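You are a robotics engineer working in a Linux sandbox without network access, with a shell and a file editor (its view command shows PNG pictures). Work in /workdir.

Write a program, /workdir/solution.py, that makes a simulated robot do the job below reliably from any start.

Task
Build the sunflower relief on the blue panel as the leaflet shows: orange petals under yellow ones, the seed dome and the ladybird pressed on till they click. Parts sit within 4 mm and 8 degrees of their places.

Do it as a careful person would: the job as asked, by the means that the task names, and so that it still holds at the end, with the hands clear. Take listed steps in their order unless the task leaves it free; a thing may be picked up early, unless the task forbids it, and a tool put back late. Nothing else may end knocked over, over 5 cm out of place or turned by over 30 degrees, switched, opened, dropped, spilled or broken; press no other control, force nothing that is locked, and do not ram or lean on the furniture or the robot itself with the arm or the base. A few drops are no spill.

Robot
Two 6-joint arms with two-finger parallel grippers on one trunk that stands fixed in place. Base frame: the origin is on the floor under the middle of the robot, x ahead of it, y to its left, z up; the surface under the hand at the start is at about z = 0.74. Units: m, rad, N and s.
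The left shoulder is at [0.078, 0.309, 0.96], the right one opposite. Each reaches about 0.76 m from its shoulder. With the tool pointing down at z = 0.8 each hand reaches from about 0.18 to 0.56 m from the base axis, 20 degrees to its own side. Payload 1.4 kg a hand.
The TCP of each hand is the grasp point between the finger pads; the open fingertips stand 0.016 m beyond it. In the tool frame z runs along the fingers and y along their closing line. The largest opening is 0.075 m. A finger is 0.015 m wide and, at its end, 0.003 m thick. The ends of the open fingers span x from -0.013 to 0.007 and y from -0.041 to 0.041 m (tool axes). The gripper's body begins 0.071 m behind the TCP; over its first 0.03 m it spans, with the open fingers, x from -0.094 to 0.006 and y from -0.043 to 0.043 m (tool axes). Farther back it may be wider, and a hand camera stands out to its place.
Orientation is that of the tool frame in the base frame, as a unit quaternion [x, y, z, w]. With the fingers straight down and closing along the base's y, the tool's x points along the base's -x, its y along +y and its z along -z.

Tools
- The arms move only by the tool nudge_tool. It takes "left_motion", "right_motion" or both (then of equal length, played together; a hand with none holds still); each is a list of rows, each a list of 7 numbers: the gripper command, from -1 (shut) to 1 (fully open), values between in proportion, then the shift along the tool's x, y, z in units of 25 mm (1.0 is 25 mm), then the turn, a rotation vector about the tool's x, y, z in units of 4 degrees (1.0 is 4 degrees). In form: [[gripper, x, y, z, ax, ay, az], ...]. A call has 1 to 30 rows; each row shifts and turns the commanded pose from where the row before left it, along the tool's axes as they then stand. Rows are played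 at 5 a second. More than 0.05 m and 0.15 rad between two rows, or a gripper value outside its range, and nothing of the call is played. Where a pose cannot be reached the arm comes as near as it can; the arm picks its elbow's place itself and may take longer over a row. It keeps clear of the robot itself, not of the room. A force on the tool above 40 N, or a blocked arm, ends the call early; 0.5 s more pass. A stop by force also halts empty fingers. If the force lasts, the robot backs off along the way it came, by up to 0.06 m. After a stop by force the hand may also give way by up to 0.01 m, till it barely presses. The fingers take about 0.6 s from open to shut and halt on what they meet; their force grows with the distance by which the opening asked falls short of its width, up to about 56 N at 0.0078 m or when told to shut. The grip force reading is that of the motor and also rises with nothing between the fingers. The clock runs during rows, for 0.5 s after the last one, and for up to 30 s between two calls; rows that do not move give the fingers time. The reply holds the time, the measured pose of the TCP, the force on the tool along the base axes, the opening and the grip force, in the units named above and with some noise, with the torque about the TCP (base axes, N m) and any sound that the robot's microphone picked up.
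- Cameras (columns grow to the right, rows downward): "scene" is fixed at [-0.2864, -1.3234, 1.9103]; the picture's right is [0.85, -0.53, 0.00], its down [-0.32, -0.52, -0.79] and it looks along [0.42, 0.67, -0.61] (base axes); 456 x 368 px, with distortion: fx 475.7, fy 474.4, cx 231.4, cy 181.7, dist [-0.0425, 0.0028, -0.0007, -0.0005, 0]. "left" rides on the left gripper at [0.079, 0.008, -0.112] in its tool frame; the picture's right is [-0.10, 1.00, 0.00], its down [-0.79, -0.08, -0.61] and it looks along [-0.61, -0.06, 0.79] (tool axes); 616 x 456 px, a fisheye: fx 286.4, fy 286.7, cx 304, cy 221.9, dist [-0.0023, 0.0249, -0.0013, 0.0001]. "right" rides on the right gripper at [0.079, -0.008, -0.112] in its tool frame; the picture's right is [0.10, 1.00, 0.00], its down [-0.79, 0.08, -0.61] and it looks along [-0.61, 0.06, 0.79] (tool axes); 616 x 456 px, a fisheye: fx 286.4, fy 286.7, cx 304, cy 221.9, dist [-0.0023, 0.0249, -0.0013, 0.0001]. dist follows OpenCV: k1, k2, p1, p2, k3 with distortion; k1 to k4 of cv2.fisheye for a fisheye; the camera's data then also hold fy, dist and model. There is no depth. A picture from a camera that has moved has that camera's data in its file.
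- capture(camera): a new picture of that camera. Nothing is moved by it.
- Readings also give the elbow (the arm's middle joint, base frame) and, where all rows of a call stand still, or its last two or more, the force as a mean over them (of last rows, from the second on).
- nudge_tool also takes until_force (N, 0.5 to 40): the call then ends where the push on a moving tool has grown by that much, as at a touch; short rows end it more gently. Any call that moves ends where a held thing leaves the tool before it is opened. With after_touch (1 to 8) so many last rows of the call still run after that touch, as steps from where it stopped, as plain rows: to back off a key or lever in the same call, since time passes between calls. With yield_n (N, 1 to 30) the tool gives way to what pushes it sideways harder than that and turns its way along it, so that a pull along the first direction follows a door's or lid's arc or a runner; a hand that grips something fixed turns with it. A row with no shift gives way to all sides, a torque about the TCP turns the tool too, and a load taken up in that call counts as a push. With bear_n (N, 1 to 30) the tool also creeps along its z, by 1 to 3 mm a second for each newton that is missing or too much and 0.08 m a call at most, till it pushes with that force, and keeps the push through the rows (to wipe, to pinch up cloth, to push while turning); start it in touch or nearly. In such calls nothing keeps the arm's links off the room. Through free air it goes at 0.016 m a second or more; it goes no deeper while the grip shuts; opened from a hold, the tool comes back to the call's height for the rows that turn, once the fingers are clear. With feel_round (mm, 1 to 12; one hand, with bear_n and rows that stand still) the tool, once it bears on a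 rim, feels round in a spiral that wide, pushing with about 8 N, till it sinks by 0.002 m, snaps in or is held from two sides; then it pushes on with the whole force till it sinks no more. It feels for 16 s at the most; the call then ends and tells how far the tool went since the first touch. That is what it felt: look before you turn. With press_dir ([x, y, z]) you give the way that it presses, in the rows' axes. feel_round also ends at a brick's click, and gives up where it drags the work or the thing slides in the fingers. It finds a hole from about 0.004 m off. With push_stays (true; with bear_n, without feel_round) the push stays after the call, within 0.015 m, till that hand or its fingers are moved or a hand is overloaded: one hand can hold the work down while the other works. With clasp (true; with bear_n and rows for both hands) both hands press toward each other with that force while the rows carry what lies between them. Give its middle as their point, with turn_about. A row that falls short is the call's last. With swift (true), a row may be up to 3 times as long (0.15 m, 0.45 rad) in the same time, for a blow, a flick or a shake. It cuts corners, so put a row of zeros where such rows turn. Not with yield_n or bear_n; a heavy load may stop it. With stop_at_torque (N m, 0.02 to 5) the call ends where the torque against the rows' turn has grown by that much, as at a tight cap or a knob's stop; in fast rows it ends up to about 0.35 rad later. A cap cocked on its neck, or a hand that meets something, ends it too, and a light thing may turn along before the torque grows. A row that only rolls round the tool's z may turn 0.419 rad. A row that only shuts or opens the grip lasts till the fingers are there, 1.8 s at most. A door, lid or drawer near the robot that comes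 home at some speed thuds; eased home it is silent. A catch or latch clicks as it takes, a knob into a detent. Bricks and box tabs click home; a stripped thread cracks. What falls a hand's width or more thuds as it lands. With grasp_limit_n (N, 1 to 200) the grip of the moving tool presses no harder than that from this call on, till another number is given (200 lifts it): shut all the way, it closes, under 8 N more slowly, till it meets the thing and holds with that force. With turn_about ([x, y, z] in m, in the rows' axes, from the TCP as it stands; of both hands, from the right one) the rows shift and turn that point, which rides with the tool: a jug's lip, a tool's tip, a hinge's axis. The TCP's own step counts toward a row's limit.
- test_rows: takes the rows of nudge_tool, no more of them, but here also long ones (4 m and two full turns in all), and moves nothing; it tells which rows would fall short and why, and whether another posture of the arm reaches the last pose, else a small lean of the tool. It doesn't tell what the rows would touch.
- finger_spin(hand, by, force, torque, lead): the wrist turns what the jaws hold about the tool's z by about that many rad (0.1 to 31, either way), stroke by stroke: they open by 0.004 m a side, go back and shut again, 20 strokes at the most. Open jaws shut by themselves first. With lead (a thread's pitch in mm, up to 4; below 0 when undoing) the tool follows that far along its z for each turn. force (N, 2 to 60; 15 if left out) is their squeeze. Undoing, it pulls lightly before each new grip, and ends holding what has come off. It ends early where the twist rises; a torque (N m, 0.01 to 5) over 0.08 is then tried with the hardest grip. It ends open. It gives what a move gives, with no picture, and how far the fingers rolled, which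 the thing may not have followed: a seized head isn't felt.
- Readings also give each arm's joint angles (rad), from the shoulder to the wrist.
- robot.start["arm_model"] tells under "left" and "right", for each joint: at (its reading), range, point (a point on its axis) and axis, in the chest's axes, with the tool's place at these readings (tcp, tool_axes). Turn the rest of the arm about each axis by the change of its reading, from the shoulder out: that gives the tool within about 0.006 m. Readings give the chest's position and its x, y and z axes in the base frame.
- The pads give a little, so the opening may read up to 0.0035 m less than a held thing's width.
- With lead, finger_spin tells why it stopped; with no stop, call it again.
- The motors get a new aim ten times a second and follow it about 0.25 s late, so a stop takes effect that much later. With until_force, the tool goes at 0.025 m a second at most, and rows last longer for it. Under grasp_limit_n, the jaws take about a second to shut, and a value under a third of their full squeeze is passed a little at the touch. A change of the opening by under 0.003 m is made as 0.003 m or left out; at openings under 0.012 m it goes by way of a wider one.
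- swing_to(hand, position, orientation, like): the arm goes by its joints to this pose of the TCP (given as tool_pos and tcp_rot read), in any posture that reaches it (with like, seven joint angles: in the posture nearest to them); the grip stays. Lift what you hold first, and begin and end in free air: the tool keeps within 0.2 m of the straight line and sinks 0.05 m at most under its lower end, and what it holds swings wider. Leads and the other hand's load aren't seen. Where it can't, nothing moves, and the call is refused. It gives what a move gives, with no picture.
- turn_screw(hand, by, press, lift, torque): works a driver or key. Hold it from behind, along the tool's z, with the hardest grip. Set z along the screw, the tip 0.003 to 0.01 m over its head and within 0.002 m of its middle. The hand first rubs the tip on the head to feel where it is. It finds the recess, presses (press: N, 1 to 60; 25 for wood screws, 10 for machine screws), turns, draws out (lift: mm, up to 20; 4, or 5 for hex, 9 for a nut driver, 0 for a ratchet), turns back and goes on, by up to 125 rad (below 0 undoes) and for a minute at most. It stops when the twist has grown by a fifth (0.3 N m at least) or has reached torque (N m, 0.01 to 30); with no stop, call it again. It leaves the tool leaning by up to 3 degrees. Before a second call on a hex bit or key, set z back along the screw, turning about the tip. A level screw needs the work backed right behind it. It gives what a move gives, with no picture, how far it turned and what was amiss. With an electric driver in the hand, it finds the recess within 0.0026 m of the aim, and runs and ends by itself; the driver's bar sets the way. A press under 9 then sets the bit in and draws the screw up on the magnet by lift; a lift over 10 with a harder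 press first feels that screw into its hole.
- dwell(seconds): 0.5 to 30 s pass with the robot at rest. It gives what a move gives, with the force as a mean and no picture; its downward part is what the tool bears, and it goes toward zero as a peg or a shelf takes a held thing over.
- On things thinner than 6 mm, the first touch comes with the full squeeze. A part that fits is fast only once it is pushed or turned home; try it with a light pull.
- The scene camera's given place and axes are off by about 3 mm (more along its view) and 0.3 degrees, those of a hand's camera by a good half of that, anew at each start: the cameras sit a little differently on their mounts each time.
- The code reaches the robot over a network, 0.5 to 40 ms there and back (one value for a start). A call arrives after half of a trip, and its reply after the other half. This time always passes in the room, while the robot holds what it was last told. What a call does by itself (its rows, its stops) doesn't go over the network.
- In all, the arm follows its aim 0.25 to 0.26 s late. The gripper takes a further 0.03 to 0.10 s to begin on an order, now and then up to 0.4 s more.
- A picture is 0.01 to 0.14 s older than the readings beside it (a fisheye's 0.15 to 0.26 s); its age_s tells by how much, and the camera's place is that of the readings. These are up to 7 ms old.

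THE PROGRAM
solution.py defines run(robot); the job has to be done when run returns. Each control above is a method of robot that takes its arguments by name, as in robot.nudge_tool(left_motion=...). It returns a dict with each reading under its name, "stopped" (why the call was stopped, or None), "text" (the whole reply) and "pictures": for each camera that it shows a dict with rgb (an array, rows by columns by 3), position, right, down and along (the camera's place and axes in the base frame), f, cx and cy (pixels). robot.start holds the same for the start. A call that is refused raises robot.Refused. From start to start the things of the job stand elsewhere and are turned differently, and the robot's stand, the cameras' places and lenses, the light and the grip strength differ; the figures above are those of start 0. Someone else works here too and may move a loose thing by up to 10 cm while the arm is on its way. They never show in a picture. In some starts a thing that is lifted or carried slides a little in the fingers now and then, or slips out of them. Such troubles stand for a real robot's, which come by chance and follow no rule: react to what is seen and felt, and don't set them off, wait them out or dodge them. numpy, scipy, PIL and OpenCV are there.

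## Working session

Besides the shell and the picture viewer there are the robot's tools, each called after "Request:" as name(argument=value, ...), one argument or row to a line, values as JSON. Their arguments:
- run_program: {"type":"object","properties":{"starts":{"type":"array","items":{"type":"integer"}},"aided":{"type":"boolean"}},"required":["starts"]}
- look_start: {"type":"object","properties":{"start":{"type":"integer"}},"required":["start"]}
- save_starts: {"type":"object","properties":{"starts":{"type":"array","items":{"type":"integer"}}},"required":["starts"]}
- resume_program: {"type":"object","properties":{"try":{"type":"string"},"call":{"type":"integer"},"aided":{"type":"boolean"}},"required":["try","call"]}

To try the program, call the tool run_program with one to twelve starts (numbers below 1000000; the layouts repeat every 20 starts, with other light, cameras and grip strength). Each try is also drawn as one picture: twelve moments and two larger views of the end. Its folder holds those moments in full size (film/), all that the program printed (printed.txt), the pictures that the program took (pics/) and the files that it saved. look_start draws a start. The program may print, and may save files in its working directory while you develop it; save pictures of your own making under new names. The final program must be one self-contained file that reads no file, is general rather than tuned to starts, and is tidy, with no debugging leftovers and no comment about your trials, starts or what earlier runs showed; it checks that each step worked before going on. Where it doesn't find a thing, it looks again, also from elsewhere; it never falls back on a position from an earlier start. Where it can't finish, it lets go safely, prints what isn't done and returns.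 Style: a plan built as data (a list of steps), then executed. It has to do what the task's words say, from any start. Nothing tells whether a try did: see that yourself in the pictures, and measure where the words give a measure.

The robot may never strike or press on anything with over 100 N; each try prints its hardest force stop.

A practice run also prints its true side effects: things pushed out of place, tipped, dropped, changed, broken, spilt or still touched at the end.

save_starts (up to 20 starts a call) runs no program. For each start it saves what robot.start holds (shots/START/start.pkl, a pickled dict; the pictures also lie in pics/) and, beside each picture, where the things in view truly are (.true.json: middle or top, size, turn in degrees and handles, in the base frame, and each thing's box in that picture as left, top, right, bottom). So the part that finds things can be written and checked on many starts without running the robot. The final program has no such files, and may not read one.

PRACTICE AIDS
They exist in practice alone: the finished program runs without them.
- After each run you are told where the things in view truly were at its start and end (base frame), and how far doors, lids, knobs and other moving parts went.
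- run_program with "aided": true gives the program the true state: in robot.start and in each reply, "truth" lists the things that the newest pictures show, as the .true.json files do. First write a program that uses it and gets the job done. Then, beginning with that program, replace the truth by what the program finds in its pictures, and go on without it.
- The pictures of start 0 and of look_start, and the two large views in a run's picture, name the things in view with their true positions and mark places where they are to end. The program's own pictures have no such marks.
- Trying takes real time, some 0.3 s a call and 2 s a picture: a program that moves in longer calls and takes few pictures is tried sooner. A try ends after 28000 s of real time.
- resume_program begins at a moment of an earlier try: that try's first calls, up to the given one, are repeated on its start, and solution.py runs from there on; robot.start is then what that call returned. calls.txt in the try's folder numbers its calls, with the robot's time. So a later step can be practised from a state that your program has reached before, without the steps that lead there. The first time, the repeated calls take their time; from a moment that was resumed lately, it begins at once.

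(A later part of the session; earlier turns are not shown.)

```bash
cd /workdir; cat src/c_vision.py
```

```text
# ---------------------------------------------------------------- vision

def sample(image, uv, how=cv2.INTER_LINEAR):
    return cv2.remap(image, uv.astype(np.float32), None, how, borderMode=cv2.BORDER_CONSTANT)


def tint(rgb):
    """Colour shares and, weakly, brightness: a shadow changes this little."""
    total = np.maximum(rgb, 0).sum(-1, keepdims=True) + 12
    return np.concatenate([(rgb + 4) / total, 0.09 * np.log(total)], -1)


TINTS = tint(COLOURS)


class View:
    """A picture of a hand camera and the camera's pose."""

    def __init__(self, picture, gain=1.0):
        self.rgb = (picture['rgb'] * gain).astype(np.float32)
        self.focal = np.array([picture['f'], picture['fy']])
        self.centre = np.array([picture['cx'], picture['cy']])
        self.dist = picture['dist']
        axes = Rotation.from_matrix(np.c_[picture['right'], picture['down'], picture['along']])
        self.cam = frame(axes.as_matrix(), np.array(picture['position']) * 1e3)
        rows, cols = np.indices(self.rgb.shape[:2])
        self.free = (np.hypot(cols - self.centre[0], rows - self.centre[1]) < 1.1 * self.focal[0]).astype(np.float32)
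        self.free[:3] = self.free[-3:] = self.free[:, :3] = self.free[:, -3:] = 0

    def bend(self, angle):
        return np.polyval([*self.dist[3::-1], 1], angle * angle)

    def project(self, points):
        p = apply(inv(self.cam), points)
        radius = np.hypot(p[..., 0], p[..., 1]) + 1e-9
        angle = np.minimum(np.arctan2(radius, p[..., 2]), 1.8)
        return p[..., :2] * (angle * self.bend(angle) / radius)[..., None] * self.focal + self.centre

    def rays(self, uv):
        xy = (uv - self.centre) / self.focal
        angle = radius = np.linalg.norm(xy, axis=-1) + 1e-9
        for _ in range(4):
            angle = radius / self.bend(np.minimum(angle, 1.8))
        local = np.concatenate([xy * (np.sin(angle) / radius)[..., None], np.cos(angle)[..., None]], -1)
        return local @ self.cam[:3, :3].T

    def cast(self, scene, rays):
        """Distance and colour of what each ray meets first; the table where it meets nothing."""
        depth, colour = np.full(len(rays), np.inf), np.full(len(rays), GREY)
        for model, pose in scene:
            eye, local = apply(inv(pose), self.cam[:3, 3]), rays @ pose[:3, :3]
            to = model.centres - eye
            passing = (to ** 2).sum(1) - (local @ to.T) ** 2 < model.radii ** 2
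            for i in np.flatnonzero(passing.any(0)):
                solid, near = model.solids[i], np.flatnonzero(passing[:, i])
                distance = solid.hit(eye, local[near])
                colour[near[distance < depth[near]]] = solid.colour
                depth[near] = np.minimum(depth[near], distance)
        return depth, colour

    def colour_edges(self, uv, normal, before, after, reach):
        """Offsets along the normals to where one colour gives way to another, and which were found."""
        steps = np.arange(-reach - 3.5, reach + 3.51, 0.5)
        at = uv[:, None] + steps[:, None] * normal[:, None]
        rgb, free = sample(self.rgb, at, cv2.INTER_CUBIC), sample(self.free, at, cv2.INTER_NEAREST)
        change = TINTS[before] - TINTS[after]
        share = np.einsum('ntc,nc->nt', tint(rgb) - TINTS[after][:, None], change / (change ** 2).sum(1)[:, None])
        share = share.clip(-0.25, 1.25)
        score = (share[:, 3:-11] + share[:, 5:-9] - share[:, 9:-5] - share[:, 11:-3]) / 2
        score *= free[:, 3:-11] * free[:, 11:-3]
        rows, best = np.arange(len(uv)), (score * (1 - 0.3 * (steps[7:-7] / reach) ** 2)).argmax(1)
        window = rgb[rows[:, None], best[:, None] + np.arange(15)]
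        first, second = window[:, 1:4].mean(1), window[:, 11:14].mean(1)
        scatter = 50 ** 2 * np.eye(3) + sum(0.16 * side[:, :, None] * side[:, None] for side in (first, second))
        profile = (window @ np.linalg.solve(scatter, (first - second)[..., None]))[..., 0]
        slope = profile[:, :-2] - profile[:, 2:]
        place, sharp = peak(slope[:, :-2] + 2 * slope[:, 1:-1] + slope[:, 2:])
        found = sharp & (score[rows, best] > 0.3) & (np.linalg.norm(first - second, axis=1) > 8)
        return steps[best] + 0.5 * (place + 2), found

    def dark_lines(self, uv, normal, reach):
        """Offsets along the normals to a thin printed line, and which were found."""
        steps = np.arange(-reach - 2.5, reach + 2.51, 0.5)
        at = uv[:, None] + steps[:, None] * normal[:, None]
        tangent = (normal[:, ::-1] * [-1, 1])[:, None]
        light = sum(sample(self.rgb, at + s * tangent, cv2.INTER_CUBIC)[..., 1:].sum(-1) for s in (-1, 0, 1))
        light = np.log(light.clip(0) + 20)
        light = (light[:, :-2] + 2 * light[:, 1:-1] + light[:, 2:]) / 4
        dip = np.minimum(light[:, :-8], light[:, 8:]) - light[:, 4:-4]
        place, sharp = peak(((light[:, :-8] + light[:, 8:]) / 2 - light[:, 4:-4]) * (dip > -0.02))
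        clear = sample(self.free, at, cv2.INTER_NEAREST).min(1) > 0
        return steps[5] + 0.5 * place, sharp & clear & (dip[np.arange(len(uv)), place.round().astype(int)] > 0.02)

    def edges(self, model, pose, others, reach):
        """Points of the model's visible outline, their normals and how far off the picture has them."""
        points, ways, printed = model.outline(apply(inv(pose), self.cam[:3, 3]), 2.5 / self.focal[0])
        placed = apply(pose, points)
        uv = self.project(placed)
        normal = unit(self.project(apply(pose, points + 0.05 * ways)) - uv)[:, ::-1] * [1, -1]
        probes = uv[:, None] + np.array([-2.5, -0.3, 0.3, 2.5])[:, None] * normal[:, None]
        depth, colour = self.cast([(model, pose), *others], self.rays(probes).reshape(-1, 3))
        depth, colour = depth.reshape(-1, 4), colour.reshape(-1, 4)
        distance = np.linalg.norm(placed - self.cam[:3, 3], axis=1)
        seen = (depth[:, 1:3].min(1) > distance - 8) & (depth[:, 1:3].max(1) > distance - 1)
        seen &= (colour[:, 0] == colour[:, 1]) & (colour[:, 2] == colour[:, 3])
        seen &= sample(self.free, probes, cv2.INTER_NEAREST).min(1) > 0
        seen &= np.where(printed, (colour == BLUE).all(1), colour[:, 1] != colour[:, 2])
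        offset, found = np.zeros(len(uv)), np.zeros(len(uv), bool)
        lines, steps = seen & printed, seen & ~printed
        if lines.any():
            offset[lines], found[lines] = self.dark_lines(uv[lines], normal[lines], reach)
        if steps.any():
            offset[steps], found[steps] = self.colour_edges(uv[steps], normal[steps], *colour[steps, 1:3].T, reach)
        return points[seen], normal[seen], offset[seen], found[seen], colour[seen, 1:3]

    def fit(self, model, guess, others, sigma, reaches, start=None):
        """The pose near the guess (sigma: how near) at which the model's outline lies on the picture's edges."""
        pose, prior = guess if start is None else start, np.diag(sigma ** -2.0)
        for reach in reaches:
            points, normal, offset, found, _ = self.edges(model, pose, others, reach)
            if found.sum() < max(8, 0.3 * len(found)):
                return Fit(pose, prior, 0.0, 0)
            points, normal, offset = points[found], normal[found], offset[found]
            uv = self.project(apply(pose, points))
            shift = np.stack([((self.project(apply(pose, points + 0.01 * axis)) - uv) * normal).sum(1) / 0.01
                              for axis in np.eye(3)], 1)
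            slope, rest, gone = np.c_[shift, np.cross(points, shift)], offset, untwist(inv(guess) @ pose)
            for scale in (reach / 2, reach / 4, max(0.3, reach / 8)):
                weight = 1 / (scale ** 2 + rest ** 2) / 3
                info = slope.T @ (slope * weight[:, None])
                step = np.linalg.solve(info + prior, slope.T @ (weight * offset) - prior @ gone)
                rest = offset - slope @ step
            pose = pose @ twist(step)
        good = int((abs(rest) < 1.0).sum())
        return Fit(pose, info, good / len(found), good)

    def colours_at(self, points, scene):
        """The picture's colours at these points, and whether nothing of the scene stands before them."""
        uv, to = self.project(points), points - self.cam[:3, 3]
        distance = np.linalg.norm(to, axis=-1)
        depth = self.cast(scene, unit(to).reshape(-1, 3))[0].reshape(distance.shape)
        return sample(self.rgb, uv), (sample(self.free, uv, cv2.INTER_NEAREST) > 0) & (depth > distance - 3)

    def slot_depth(self, kind, pose, others):
        """How much darker the part is where its slot belongs than beside it; None if that place is hidden."""
        x, y = np.meshgrid(np.linspace(-3, 3, 5), np.linspace(-3.5, 3.5, 15))
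        rgb, clear = self.colours_at(apply(pose, np.stack([x + kind.slot, y, 0 * x + 8.3], -1)), others)
        light = np.log(rgb.sum(-1).mean(1) + 10)
        dips = np.minimum(light[:-8], light[8:]) - light[4:-4]
        return dips.max() if clear.all() else None

    def guesses(self, kind, plan):
        """Level poses at which the kind's footprint covers a patch of its colour in the plan view."""
        hue = (plan.hue - kind.hues[0]) % 360 < kind.hues[1] - kind.hues[0]
        bright = (plan.value > kind.values[0]) & (plan.value < kind.values[1])
        own = (hue & bright & (plan.saturation > kind.saturation) & plan.clear).astype(np.uint8)
        own = cv2.morphologyEx(own, cv2.MORPH_CLOSE, np.ones((3, 3), np.uint8))
        size = int(kind.radius / plan.grid) + 6
        votes = np.pad(np.where(own > 0, 1.0, -1.0 * plan.clear), 2 * size).astype(np.float32)
        area = kind.footprint(0, size, plan.grid).sum()
        yaws = np.arange(0, max(kind.symmetry, 1), min(300 / kind.radius, 30))
        for x, y, w, h, cells in cv2.connectedComponentsWithStats(own)[2][1:]:
            if not 0.35 * area < cells < min(7 * area, 3 * area + 2500):
                continue
            patch = votes[y:y + h + 4 * size, x:x + w + 4 * size]
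            scores = np.stack([cv2.matchTemplate(patch, stencil(kind, yaw, size, plan.grid), cv2.TM_CCORR)
                               for yaw in yaws])
            for _ in range(max(1, int(cells / area + 0.3))):
                turned, row, col = np.unravel_index(scores.argmax(), scores.shape)
                shown = abs(patch[row:, col:][:2 * size + 1, :2 * size + 1] * stencil(kind, yaws[turned], size, plan.grid))
                if scores[turned, row, col] < max(0.3, 0.5 * shown.sum()):
                    break
                yield flat(*(plan.corner + plan.grid * np.array([x + col - size, y + row - size])), 0, yaws[turned])
                near = np.hypot(*(np.indices(scores.shape[1:]) - np.array([row, col])[:, None, None]))
                scores[:, near < np.sqrt(area) / 2] = 0


class PlanView:
    """A picture laid out on a level plane, as hue, saturation and brightness against the table's."""

    def __init__(self, view, scene, height, grid):
        self.grid, self.corner = grid, view.cam[:2, 3] - 450
        x, y = np.meshgrid(*(np.arange(0, 900, grid) + start for start in self.corner))
        points = np.stack([x, y, np.full(x.shape, height)], -1)
        to = points - view.cam[:3, 3]
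        rgb = sample(view.rgb, view.project(points))
        clear = view.colours_at(points[::2, ::2], scene)[1].astype(np.uint8)
        clear = cv2.erode(cv2.resize(clear, x.shape[::-1], interpolation=cv2.INTER_NEAREST), np.ones((3, 3), np.uint8))
        self.clear = (clear > 0) & (unit(to)[..., 2] < -0.33)
        hsv = cv2.cvtColor(cv2.GaussianBlur(rgb, (3, 3), 0) + 2, cv2.COLOR_RGB2HSV)
        self.hue, self.saturation = hsv[..., 0], hsv[..., 1]
        self.table = rgb[self.clear & (self.saturation < 0.3) & (hsv[..., 2] > 35) & (hsv[..., 2] < 130)]
        self.value = hsv[..., 2] / (np.median(self.table.max(1)) if len(self.table) else 70)


@lru_cache(None)
def stencil(kind, yaw, size, grid):
    """Weights that ask for the kind's colour on its footprint and for another one around it."""
    inside = kind.footprint(yaw, size, grid)
    around = cv2.dilate(inside, np.ones((9, 9), np.uint8)) - cv2.dilate(inside, np.ones((3, 3), np.uint8))
    return (0.6 * inside / inside.sum() - 0.4 * around / around.sum()).astype(np.float32)


class Fit:
    """A fitted pose, its information matrix, and the share and number of outline points that bear it out."""

    def __init__(self, pose, info, support, count):
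        self.pose, self.info, self.support, self.count = pose, info, support, count


def peak(rows):
    """Place of each row's maximum to a fraction of a step, and whether it is a true peak."""
    index, best = np.arange(len(rows)), rows[:, 1:-1].argmax(1) + 1
    left, middle, right = (rows[index, best + d] for d in (-1, 0, 1))
    fraction = 0.5 * (left - right) / np.minimum(left - 2 * middle + right, -1e-9)
    return best + fraction.clip(-1, 1), (middle >= left) & (middle >= right)
```

```bash
cd /workdir; cat src/d_arm.py src/e_world.py
```

```text
# ---------------------------------------------------------------- arms

# Joints, the same for both arms: heading, shoulder, elbow, wrist pitch, wrist lean and roll.
UPPER_ARM, FOREARM, FOREARM_KINK = 264.0, np.hypot(245, 60), np.arctan2(60, 245)
SHOULDER_OUT, WRIST_DROP, WRIST_TO_TCP = 20.0, 74.0, np.array([44, 0, 166.3])
LOWEST = np.array([-2.5, -1.53, 0.1, -1.53, -1.53, -2.05])
HIGHEST = np.array([2.5, 2.05, 2.8, 1.53, 1.53, 2.05])
DOWN = np.diag([-1.0, 1.0, -1.0])
FULL_OPENING, FINGERTIP = 75.0, 16.0


def attitude(heading, pitch, lean, roll):
    return turn([0, 0, heading]) @ turn([0, -pitch, 0]) @ turn([lean, 0, 0]) @ DOWN @ turn([0, 0, roll])


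class Arm:
    """One arm. Its methods take and give true poses: the readings, put right by its calibration."""

    def __init__(self, robot, side):
        self.robot, self.side = robot, side
        self.root = np.array([60.0, 300.0 if side == 'left' else -300.0, 960.0])
        self.errors = np.zeros(7)  # of the six joint readings and of the height
        self.gain = np.ones(3, np.float32)  # of the camera's colours
        self.take(robot.start)
        self.aim, self.opening = self.read, FULL_OPENING
        self.lens = self.lens_as_read = inv(self.read) @ View(robot.start['pictures'][side]).cam

    def take(self, reply):
        value = lambda name: reply[f'{self.side}_{name}']
        self.read = frame(Rotation.from_quat(value('tcp_rot')).as_matrix(), np.array(value('tool_pos')) * 1e3)
        self.width = value('width') * 1e3
        self.force = np.array(reply.get(f'{self.side}_mean force', value('ft_force')))
        self.reply = reply

    def links(self, joints):
        """The places of the elbow and the wrist, and the tool's pose."""
        heading, shoulder, elbow, wrist, lean, roll = joints
        pitch = np.pi - shoulder - elbow - FOREARM_KINK - wrist
        way = lambda slope: np.array([np.sin(slope) * np.cos(heading), np.sin(slope) * np.sin(heading), np.cos(slope)])
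        middle = self.root + SHOULDER_OUT * way(np.pi / 2) + UPPER_ARM * way(shoulder)
        end = middle + FOREARM * way(shoulder + elbow)
        rot = attitude(heading, pitch, lean, roll)
        return middle, end, frame(rot, end + WRIST_DROP * way(np.pi - pitch) + rot @ WRIST_TO_TCP)

    def joints(self, pose):
        """The joints that give this pose; the elbow's angle is negative where the arm is too short."""
        wrist = pose[:3, 3] - pose[:3, :3] @ WRIST_TO_TCP - self.root
        heading = np.arctan2(wrist[1], wrist[0])
        along = turn([0, 0, -heading]) @ pose[:3, 2]
        lean, pitch = np.arcsin(along[1]), np.arctan2(along[0], -along[2])
        out = np.hypot(*wrist[:2]) - WRIST_DROP * np.sin(pitch) - SHOULDER_OUT
        up = wrist[2] + WRIST_DROP * np.cos(pitch)
        cosine = (out ** 2 + up ** 2 - UPPER_ARM ** 2 - FOREARM ** 2) / (2 * UPPER_ARM * FOREARM)
        elbow = np.arccos(max(cosine, -1)) if cosine < 1 else 1 - cosine
        shoulder = np.arctan2(out, up) - np.arctan2(FOREARM * np.sin(elbow), UPPER_ARM + FOREARM * np.cos(elbow))
        x = attitude(heading, pitch, lean, 0).T @ pose[:3, 0]
        return np.array([heading, shoulder, elbow, np.pi - pitch - shoulder - elbow - FOREARM_KINK, lean,
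                         np.arctan2(x[1], x[0])])

    def truly(self, read, errors=None):
        errors = self.errors if errors is None else errors
        return raised(self.links(self.joints(read) + errors[:6])[2], errors[6])

    def readings(self, pose):
        """What the joints read when the tool truly has this pose."""
        return self.joints(raised(pose, -self.errors[6])) - self.errors[:6]

    def room(self, pose):
        """How far (rad) the joints stay from their limits at this pose."""
        joints = self.readings(pose)
        return min((joints - LOWEST).min(), (HIGHEST - joints).min())

    @property
    def pose(self):
        return self.truly(self.read)

    def posture(self, heading, radius, height, pitch=0.0, lean=0.0, roll=0.0):
        """The tool's pose from its place around the arm's root and its attitude in degrees."""
        place = [*(self.root[:2] + radius * np.array([np.cos(heading * DEG), np.sin(heading * DEG)])), height]
        return frame(attitude(*np.radians([heading, pitch, lean, roll])), place)

    def row(self, aim):
        step, self.aim = untwist(inv(self.aim) @ aim), aim
        return [2 * self.opening / FULL_OPENING - 1, *(step[:3] / 25).tolist(), *(step[3:] / DEG / 4).tolist()]

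    def rows(self, joints, stride):
        """Rows along a joint move, which is bent to change its height evenly."""
        start, end = self.aim, self.links(joints)[2]
        first = self.joints(start)
        length = np.linalg.norm(end[:3, 3] - start[:3, 3])
        count = int(max(1.2 * length / stride, np.linalg.norm(joints - first) / 0.1) + 1)
        rows = []
        for share in np.arange(1, count + 1) / count:
            aim = self.links(first + share * (joints - first))[2]
            aim[2, 3] = start[2, 3] + share * (end[2, 3] - start[2, 3])
            if length < 150:
                aim[:3, 3] = start[:3, 3] + share * (end[:3, 3] - start[:3, 3])
            rows.append(self.row(aim))
        return rows

    def play(self, rows, rest=2, **options):
        """Plays the rows and lets the arm come to rest. False if something stopped it."""
        rows = rows + [self.row(self.aim)] * rest
        for first in range(0, len(rows), 30):
            self.take(self.robot.nudge_tool(**{f'{self.side}_motion': rows[first:first + 30]}, **options))
            if self.reply['stopped']:
                self.aim = self.read
                return False
        return True

    def move(self, *poses, stride=30.0, **options):
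        """Through these poses, at so many mm a row."""
        return self.play([row for pose in poses for row in self.rows(self.readings(pose), stride)], **options)

    def set_opening(self, opening, **options):
        self.opening = float(np.clip(opening, 0, FULL_OPENING))
        return self.play([], rest=3, **options)

    def look(self):
        view = View(self.robot.capture(camera=self.side)['pictures'][self.side])
        view.rgb *= self.gain
        view.arm, view.read, view.width = self, view.cam @ inv(self.lens_as_read), round(self.width * 4) / 4
        return self.register(view)

    def register(self, view):
        """Gives a view the camera's pose and the hand as the calibration now has them."""
        view.tool = self.truly(view.read)
        view.cam, view.hand = view.tool @ self.lens, (hand_model(view.width), view.tool)
        return view


# ---------------------------------------------------------------- what lies where

class Thing:
    def __init__(self, kind, pose):
        self.kind, self.pose = kind, pose

    @property
    def body(self):
        return self.kind.model, self.pose


def levelled(pose, height):
    return flat(pose[0, 3], pose[1, 3], height, yaw_of(pose))


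class Bench:
    """The panel and the parts as last seen, and the calibration of the arms that comes from seeing them."""

    def __init__(self, arms):
        self.arms, self.panel, self.loose, self.built = arms, None, [], []
        self.sightings = []

    def scene(self, view, but=None):
        things = [self.panel, *self.built, *self.loose]
        return [view.hand] + [thing.body for thing in things if thing is not None and thing is not but]

    def search_panel(self, view):
        """Looks for the panel anywhere in the view."""
        best = None
        for guess in view.guesses(PANEL, PlanView(view, [view.hand], TABLE_Z + PANEL_THICKNESS, 4.0)):
            guess = raised(guess, TABLE_Z + PANEL_THICKNESS)
            rough = view.fit(SLAB, guess, [view.hand], spread(30, 30, 20, 5, 5, 8), (30, 20, 12, 7, 4)).pose
            for way in (rough, rough @ flat(yaw=180)):
                fit = self.track_panel(view, way)
                if fit and (best is None or fit.count > best.count):
                    best = fit
        return best

    def track_panel(self, view, guess, reaches=(7, 4, 2, 2)):
        moved = guess @ inv(self.panel.pose) if self.panel else np.eye(4)
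        others = self.scene(view, self.panel)
        others = [(model, moved @ pose if any(model is part.kind.model and pose is part.pose for part in self.built)
                   else pose) for model, pose in others]
        fit = view.fit(PANEL.model, guess, others, spread(5, 5, 4, 1, 1, 1), reaches)
        return fit if fit.support > 0.6 and fit.count > 100 else None

    def check_part(self, view, kind, guess, others):
        """The fit of such a part near the guess, the right way round, if the picture bears it out."""
        fits = []
        for way in (guess, guess @ flat(yaw=180)) if kind.slot else (guess,):
            fit = view.fit(kind.model, way, others, spread(6, 6, 2, 0.7, 0.7, 15), (7, 4, 2, 2))
            if fit.support > 0.65 and fit.count > 12:
                fit.slot = kind.slot and view.slot_depth(kind, fit.pose, others)
                fits.append(fit)
        return max(fits, key=lambda fit: fit.support + (0.1 if fit.slot is None else fit.slot), default=None)

    def search_parts(self, view, kinds):
        """Every loose part of these kinds that the view shows clearly."""
        others = [view.hand] + [thing.body for thing in (self.panel, *self.built)]
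        plan = PlanView(view, others, TABLE_Z + 5, 2.0)
        fits = [(kind, self.check_part(view, kind, raised(guess, TABLE_Z), others))
                for kind in kinds for guess in view.guesses(kind, plan)]
        return [(kind, fit) for kind, fit in fits if fit]

    def note(self, view, thing, fit):
        self.sightings.append((view, thing, inv(view.cam) @ fit.pose, fit.info))

    def calibrate(self):
        """Solves for the arms' errors and the things' places so that all sightings agree."""
        things = list(dict.fromkeys(thing for _, thing, _, _ in self.sightings))
        prior = np.r_[np.tile([0.015] * 3 + [0.04] * 3 + [3.0], 2) ** -2.0, np.full(3 * len(things), 1e-6)]
        for _ in range(4):
            normal = np.diag(prior)
            pull = -prior * np.r_[self.arms[0].errors, self.arms[1].errors, np.zeros(3 * len(things))]
            for view, thing, seen, info in self.sightings:
                arm = view.arm
                arm.register(view)
                lever = adjoint(inv(thing.pose) @ view.tool)
                slope = np.zeros((6, len(prior)))
                for k, nudge in enumerate(np.eye(7) * 1e-4):
                    moved = inv(view.tool) @ arm.truly(view.read, arm.errors + nudge)
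                    slope[:, 7 * self.arms.index(arm) + k] = -lever @ untwist(moved) / 1e-4
                slope[[0, 1, 5], 14 + 3 * things.index(thing) + np.arange(3)] = 1
                play = lever * spread(0.8, 0.8, 0.8, 0.2, 0.2, 0.2)
                weight = np.linalg.inv(np.linalg.inv(info + 1e-3 * np.eye(6)) + play @ play.T)
                miss = untwist(inv(thing.pose) @ view.cam @ seen)
                weight /= 1 + miss @ weight @ miss / 20
                normal += slope.T @ weight @ slope
                pull += slope.T @ weight @ miss
            step = np.linalg.solve(normal, pull)
            for arm, change in zip(self.arms, step[:14].reshape(2, 7)):
                arm.errors = arm.errors + change
            for thing, (x, y, yaw) in zip(things, step[14:].reshape(-1, 3)):
                thing.pose = thing.pose @ flat(x, y, 0, yaw / DEG)

    def calibrate_lens(self, arm, views):
        """Finds the camera's place on the hand from the fingers' outlines."""
        for reaches in ((12, 8, 5, 3), (3, 2)):
            info, pull = np.eye(3) / 25, np.zeros(3)
            for view in map(arm.register, views):
                fit = view.fit(*view.hand, self.scene(view)[1:], spread(4, 4, 4, 0.05, 0.05, 0.05), reaches)
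                if fit.support > 0.5:
                    info += fit.info[:3, :3]
                    pull += fit.info[:3, :3] @ (inv(view.tool) @ fit.pose)[:3, 3]
            arm.lens = frame(pos=-np.linalg.solve(info, pull)) @ arm.lens

    def balance(self, arm, views):
        """Takes the colour cast out of this arm's pictures, by the table's grey."""
        table = np.vstack([PlanView(view, [view.hand], TABLE_Z, 6.0).table for view in views])
        gain = COLOURS[GREY] / np.median(table, 0)
        arm.gain = np.clip(gain / gain.mean(), 0.85, 1.15).astype(np.float32)
        for view in views:
            view.rgb *= arm.gain

    def study(self, views):
        """Finds the panel and the parts in the first views and calibrates the arms on them."""
        for arm in self.arms:
            self.balance(arm, [view for view in views if view.arm is arm])
            self.calibrate_lens(arm, [view for view in views if view.arm is arm])
        waiting = views
        for _ in range(2):
            missed = []
            for view in waiting:
                view.arm.register(view)
                fit = (self.panel and self.track_panel(view, self.panel.pose, (12, 7, 4, 2, 2))) or self.search_panel(view)
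                if fit:
                    self.panel = self.panel or Thing(PANEL, levelled(fit.pose, TABLE_Z + PANEL_THICKNESS))
                    self.note(view, self.panel, fit)
                    self.calibrate()
                else:
                    missed.append(view)
            waiting = missed
        if not self.panel:
            return
        for arm in self.arms:
            self.calibrate_lens(arm, [view for view in views if view.arm is arm])
        self.calibrate()
        for view in views:
            for kind, fit in self.search_parts(view.arm.register(view), PARTS):
                self.note(view, self.update(kind, fit), fit)
        self.calibrate()

    def update(self, kind, fit):
        """Enters a part that was seen, in place of what was known to lie there."""
        for thing in self.loose:
            if thing.kind is kind and apart(thing.pose, fit.pose) < 15:
                return thing
        self.loose.append(Thing(kind, levelled(fit.pose, TABLE_Z)))
        return self.loose[-1]


SURVEY = {
    'right': ((-30, 280, 890, 0, 8, -10), (-25, 440, 890, 15, -8, -25), (5, 430, 900, 15, 0, 30),
              (5, 290, 860, -5, -8, -10), (35, 340, 890, 5, 8, 40), (35, 460, 900, 20, 8, 30)),
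    'left': ((-10, 480, 980, 22, 0, -10), (-30, 500, 970, 22, -8, -10), (-50, 450, 940, 12, 8, -40),
             (-45, 330, 940, 0, -8, -30), (-25, 380, 960, 8, 8, 20), (-5, 290, 980, 5, 0, 10)),
}
PARKED = {'right': (-35, 270, 900), 'left': (5, 260, 980, 5)}
```

```bash
cd /workdir; cat exp/rec.py exp/e3.py; cat build.py; cat dev/ds.py
```

```text
import pickle,time,traceback
class Rec:
    def __init__(s,robot): s.r=robot; s.start=robot.start; s.log=[]; s.Refused=robot.Refused
    def __getattr__(s,n):
        def f(**k):
            r=getattr(s.r,n)(**k); s.log.append((n,k,r)); return r
        return f
    def save(s): pickle.dump((s.start,s.log),open('log.pkl','wb'))
np.set_printoptions(precision=1,suppress=True,linewidth=170)
def six(T): u=untwist(T); return np.r_[u[:3],u[3:]/DEG]
GX={LEAF:(-8,41.7),ORANGE_PETAL:(1.5,30.8),YELLOW_PETAL:(1.5,30.8),STEM:(0,12.4),RING:(0,57.2),DOME:(0,34),LADYBIRD:(0,21.9)}
def grip(kind,turned,tilt):
    pose=frame(turn([0,0,(turned-7.9*(kind is STEM))*DEG])@turn([0,-tilt*DEG,0])@DOWN)
    tips=apply(pose,[(6.5,0,16),(-6,0,16)])
    return frame(pose[:3,:3],pose[:3,3]+[GX[kind][0],0,0]-np.r_[tips.mean(0)[:2],tips[:,2].min()])
def lagged(arm,*poses,lag,stride=30,**o):
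    return arm.play([row for p in poses for row in arm.rows(arm.readings(p)+lag,stride)],**o)
def lag_of(arm): return arm.joints(arm.aim)-arm.joints(arm.read)
def over(arm,T,h):
    P=raised(T,h)
    for i in range(60):
        if arm.readings(P)[2]>min(.5,arm.readings(T)[2]): break
        P=flat(*(-3*unit(P[:2,3]-arm.root[:2])))@P
    return P
def news(arm): return {k:v for k,v in arm.reply.items() if not k.startswith(('left','right','chest','truth','pict','text','time','stops')) and v is not None}
def pick(B,arm,thing,g):
    kind=thing.kind; arm.opening=min(75,GX[kind][1]+16); T=thing.pose@g
    arm.move(frame(arm.pose[:3,:3],[*arm.pose[:2,3],max(arm.pose[2,3],830)]),over(arm,T,70),raised(T,25))
    v=arm.look(); fit=B.check_part(v,kind,thing.pose,B.scene(v,thing))
    if not fit: print('not seen'); return None
    print(' pre',six(inv(thing.pose)@fit.pose),round(fit.support,2),fit.slot)
    if abs(yaw_of(inv(thing.pose)@fit.pose))>90 and kind.slot: thing.pose=levelled(fit.pose,740); return None
    if not kind.slot and kind is not STEM: P=flat(*fit.pose[:3,3],yaw_of(thing.pose))
    else: P=levelled(fit.pose,fit.pose[2,3])
    T=P@g; lag=lag_of(arm)*.7
    lagged(arm,raised(T,12),raised(T,-2),lag=lag,stride=8,rest=3)
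    print(' down',six(arm.pose@inv(g)@inv(P))[3:],apply(inv(P)@arm.pose@inv(g),[0,0,0]),arm.force)
    arm.set_opening(0); w=arm.width
    lagged(arm,raised(T,15),over(arm,T,70),lag=lag); v=arm.look(); B.loose.remove(thing)
    fit=v.fit(kind.model,v.tool@inv(g),B.scene(v),spread(3,1,2,1,4,4),(7,4,2,2))
    print(' held',round(w,1),round(arm.width,1),six(g@inv(v.tool)@fit.pose),round(fit.support,2),fit.count)
    return inv(fit.pose)@v.tool
def measure(B,arm,kind,g,seat,key,tag):
    v=arm.look(); held=Thing(kind,v.tool@inv(g)); B.loose.append(held)
    pf=B.track_panel(v,B.panel.pose); B.loose.remove(held)
    if pf:
        for t in B.built: t.pose=pf.pose@inv(B.panel.pose)@t.pose
        B.panel.pose=pf.pose
    else: print('panel lost')
    fit=v.fit(kind.model,held.pose,B.scene(v),spread(1,.5,1,1,2,2),(4,2,2))
    rel=inv(B.panel.pose@seat)@fit.pose
    print(' ',tag.ljust(6),apply(rel,key)-key,six(rel)[3:],'hand',six(g@inv(v.tool)@fit.pose),'%.2f %.2f'%(fit.support,pf.support if pf else 0),arm.force,len(arm.robot.log))
    return inv(fit.pose)@v.tool,apply(rel,key)-key
def place(B,arm,kind,g,seat,top):
    key=np.array([kind.slot or 0,0,0.])
    T=lambda h: raised(B.panel.pose@seat@g,h)
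    arm.move(over(arm,T(0),60),T(top+16)); g,e=measure(B,arm,kind,g,seat,key,'high')
    lag=lag_of(arm)*.7
    lagged(arm,T(top+3),lag=lag,stride=5); g,e=measure(B,arm,kind,g,seat,key,'low')
    for i in range(2):
        if np.abs(e[:2]).max()<.6: break
        lag=.5*lag+.5*lag_of(arm)
        lagged(arm,T(top+9),T(top+3),lag=lag,stride=5); g,e=measure(B,arm,kind,g,seat,key,'low')
    lag=lag_of(arm)
    lagged(arm,T(top-4),lag=lag,stride=2.5,rest=3); g,e=measure(B,arm,kind,g,seat,key,'touch')
    for r in (1.5,3):
        if e[2]<top-2: break
        lagged(arm,*[flat(r*np.cos(a)*a/12.6,r*np.sin(a)*a/12.6)@T(top-4) for a in np.arange(1,25)*.7],T(top-4),lag=lag,stride=9,rest=3); g2,e=measure(B,arm,kind,g,seat,key,'wiggle')
    lagged(arm,T(-3),lag=lag,stride=2.5,rest=3); g,e=measure(B,arm,kind,g,seat,key,'home')
    print(news(arm))
    if kind in (DOME,LADYBIRD):
        for d in (10,17,24,31,38):
            lagged(arm,T(-d),lag=lag,stride=2.5,rest=3); n=news(arm); g,e=measure(B,arm,kind,g,seat,key,'push')
            if n: print(n); break
    P=arm.pose; lagged(arm,P,lag=0*lag)
    arm.set_opening(GX[kind][1]+5); arm.move(raised(P,15),raised(P,50),stride=12)
    v=arm.look(); pf=B.track_panel(v,B.panel.pose)
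    fit=v.fit(kind.model,pf.pose@seat,B.scene(v),spread(2,2,3,3,3,4),(7,4,2,2))
    print('  left',six(inv(pf.pose@seat)@fit.pose),round(fit.support,2)); B.built.append(Thing(kind,B.panel.pose@inv(pf.pose)@fit.pose))

def drag(B,arm,thing,pitch,roll):
    d=thing.pose[:2,3]-arm.root[:2]; h=np.arctan2(d[1],d[0]); rot=attitude(h,pitch*DEG,0,roll*DEG)
    tips=np.array([(x,y,16) for x in (6.5,-6) for y in (-2.3,2.3)])@rot.T; low=tips[tips[:,2]<tips[:,2].min()+1].mean(0)
    at=lambda P: frame(rot,apply(P,[0,0,8.35])-low)
    arm.opening=0; T=at(thing.pose); arm.move(over(arm,T,80),raised(T,25))
    v=arm.look(); fit=B.check_part(v,thing.kind,thing.pose,B.scene(v,thing))
    if not fit: print('not seen'); arm.move(over(arm,T,80)); return
    T=at(fit.pose); lag=lag_of(arm)*.7; back=flat(*(-70*unit(d)))
    lagged(arm,raised(T,-5),lag=lag,stride=6,rest=3); print('touch',arm.pose[:3,3]-T[:3,3],arm.force,arm.joints(arm.read)); arm.look()
    lagged(arm,back@raised(T,-5),lag=lag,stride=8,rest=3); print('pulled',arm.pose[:3,3]-T[:3,3],arm.force); arm.look()
    arm.move(back@raised(T,30),back@raised(T,80))
def job(robot):
    R,L=arms=[Arm(robot,s) for s in ('right','left')]; B=Bench(arms); views=[]
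    for arm in arms:
        for p in SURVEY[arm.side]:
            arm.move(arm.posture(*p)); views.append(arm.look())
        arm.move(arm.posture(*PARKED[arm.side]))
    B.study(views); n=lambda t:sum(s[1] is t for s in B.sightings)
    B.loose=[t for t in B.loose if n(t)>1]
    seats=[(STEM,flat(-83.08,0),7.2),(RING,FLOWER@flat(z=17.2),17.3),(DOME,FLOWER@flat(z=25.4),9.1),(LADYBIRD,LADYBIRD_PIN,6.85)]
    for kind,seat0,top in seats:
        rnd=kind is not STEM
        c=[(min(R.room(t.pose@flat(yaw=a)@g),R.room(B.panel.pose@seat0@flat(yaw=b)@g),.4)-abs(tilt)*.005-.02*abs(R.readings(B.panel.pose@seat0@flat(yaw=b)@g)[5])-.02*abs(R.readings(t.pose@flat(yaw=a)@g)[5]),t,g,a,b,tilt) for t in B.loose if t.kind is kind for a in range(0,360,30 if kind in (RING,DOME) else 180) for b in range(0,360,45 if rnd else 180) for tilt in range(-30,31,10) for g in [grip(kind,0,tilt)]]
        if not c: continue
        room,t,g,a,b,tilt=max(c,key=lambda c:c[0]); print(kind.name,round(room,2),a,b,tilt)
        if room<-.05: continue
        t.pose=t.pose@flat(yaw=a)
        g=pick(B,R,t,g)
        if g is not None: place(B,R,kind,g,seat0@flat(yaw=b),top)
    rad=lambda t: np.linalg.norm(t.pose[:2,3]-R.root[:2])
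    for (r,pitch,roll) in ((560,35,0),(620,50,-90)):
        t=min([t for t in B.loose if t.kind.slot==-30 and t.pose[0,3]>450],key=lambda t:abs(rad(t)-r)); print('drag',t.kind.name,t.pose[:2,3]); drag(B,R,t,pitch,roll); B.loose.remove(t)
    if B.panel.pose[0,3]<330:
        R.move(R.posture(0,400,900,20))
        for z,r,p in ((800,505,20),(850,535,25),(800,525,15)):
            R.move(R.posture(0,r,z,p,0,-90)); R.look()
        R.move(R.posture(0,400,900,20))
def run(robot):
    robot=Rec(robot)
    try: job(robot)
    except Exception: print(traceback.format_exc())
    robot.save()
import sys,glob
# build.py [experiment file]: src/*.py joined -> dev/lib.py ; with a tail -> solution.py
lib=''.join(open(f).read() for f in sorted(glob.glob('/workdir/src/[a-y]_*.py')))
open('/workdir/dev/lib.py','w').write(lib)
if len(sys.argv)>1: open('/workdir/solution.py','w').write(lib+''.join(open(f).read() for f in sys.argv[1:]))
from lib import *
import pickle,time,sys
np.set_printoptions(precision=2,suppress=True,linewidth=170)
par5,poses5=pickle.load(open('/workdir/dev/cal5.pkl','rb'))
def tpose(t):
    if 'panel' in t['name']: return flat(t['centre'][0]*1e3,t['centre'][1]*1e3,752,t['yaw']+90)
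    return flat(t['centre'][0]*1e3,t['centre'][1]*1e3,740,t['yaw']+90*('stem' in t['name']))
def dataset(s):
    st,L=pickle.load(open(f'/workdir/runs/005_start{s}/log.pkl','rb'))
    P=tpose([t for t in st['truth'] if 'panel' in t['name']][0]); out=[]
    for i,(r,k) in enumerate(L):
        v=View(k['pictures']['right']); v.read=v.cam; v.cam=P@inv(poses5[s,i]); v.r=r; out.append(v)
    return st,P,out
def tile(v,M,w=(45,25),sc=7,g=1.3):
    gx,gy=np.meshgrid(np.arange(-w[0],w[0],1/sc),np.arange(w[1],-w[1],-1/sc)); return np.clip(sample(v.rgb,v.project(apply(M,np.stack([gx,gy,0*gx],-1))),cv2.INTER_CUBIC)*g,0,255).astype(np.uint8)[...,::-1].copy()
def crop(v,p,r=25,sc=6,gam=.7,pts=None):
    u=v.project(np.array(p,float)); M=np.array([[1/sc,0,u[0]-r],[0,1/sc,u[1]-r]])
    im=cv2.warpAffine(v.rgb,M,(2*r*sc,2*r*sc),flags=cv2.INTER_CUBIC|cv2.WARP_INVERSE_MAP)
    im=(255*(im.clip(0,255)/255)**gam).astype(np.uint8)[...,::-1].copy()
    if pts is not None:
        for q in (v.project(pts)-u+r)*sc: cv2.circle(im,(int(round(q[0])),int(round(q[1]))),1,(255,0,255),-1)
    return im[::-1,::-1]
def mont(tiles,n,out='/workdir/v/a.png'):
    tiles=list(tiles)
    while len(tiles)%n: tiles.append(tiles[0]*0)
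    cv2.imwrite(out,np.vstack([np.hstack(tiles[i:i+n]) for i in range(0,len(tiles),n)]))
def handmask(v):
    cv2.fillPoly(v.free,[np.array([[222,165],[242,165],[232,295],[362,300],[362,178],[385,178],[485,300],[430,456],[170,456],[105,300]])],0)
class Replay:
    def __init__(s,path): s.start,s.log=pickle.load(open(path,'rb')); s.i=0
    def __getattr__(s,n):
        def f(**k):
            while s.log[s.i][0]!=n: s.i+=1
            s.i+=1; return s.log[s.i-1][2]
        return f
def surveyed(path):
    robot=Replay(path); arms=[Arm(robot,s) for s in ('right','left')]; B=Bench(arms); views=[]
    for n,k,r in robot.log:
        if len(views)==12: break
        if n=='nudge_tool':
            for a in arms: a.take(r)
        if n=='capture': views.append(arms[k['camera']=='left'].look())
    return robot,arms,B,views
```

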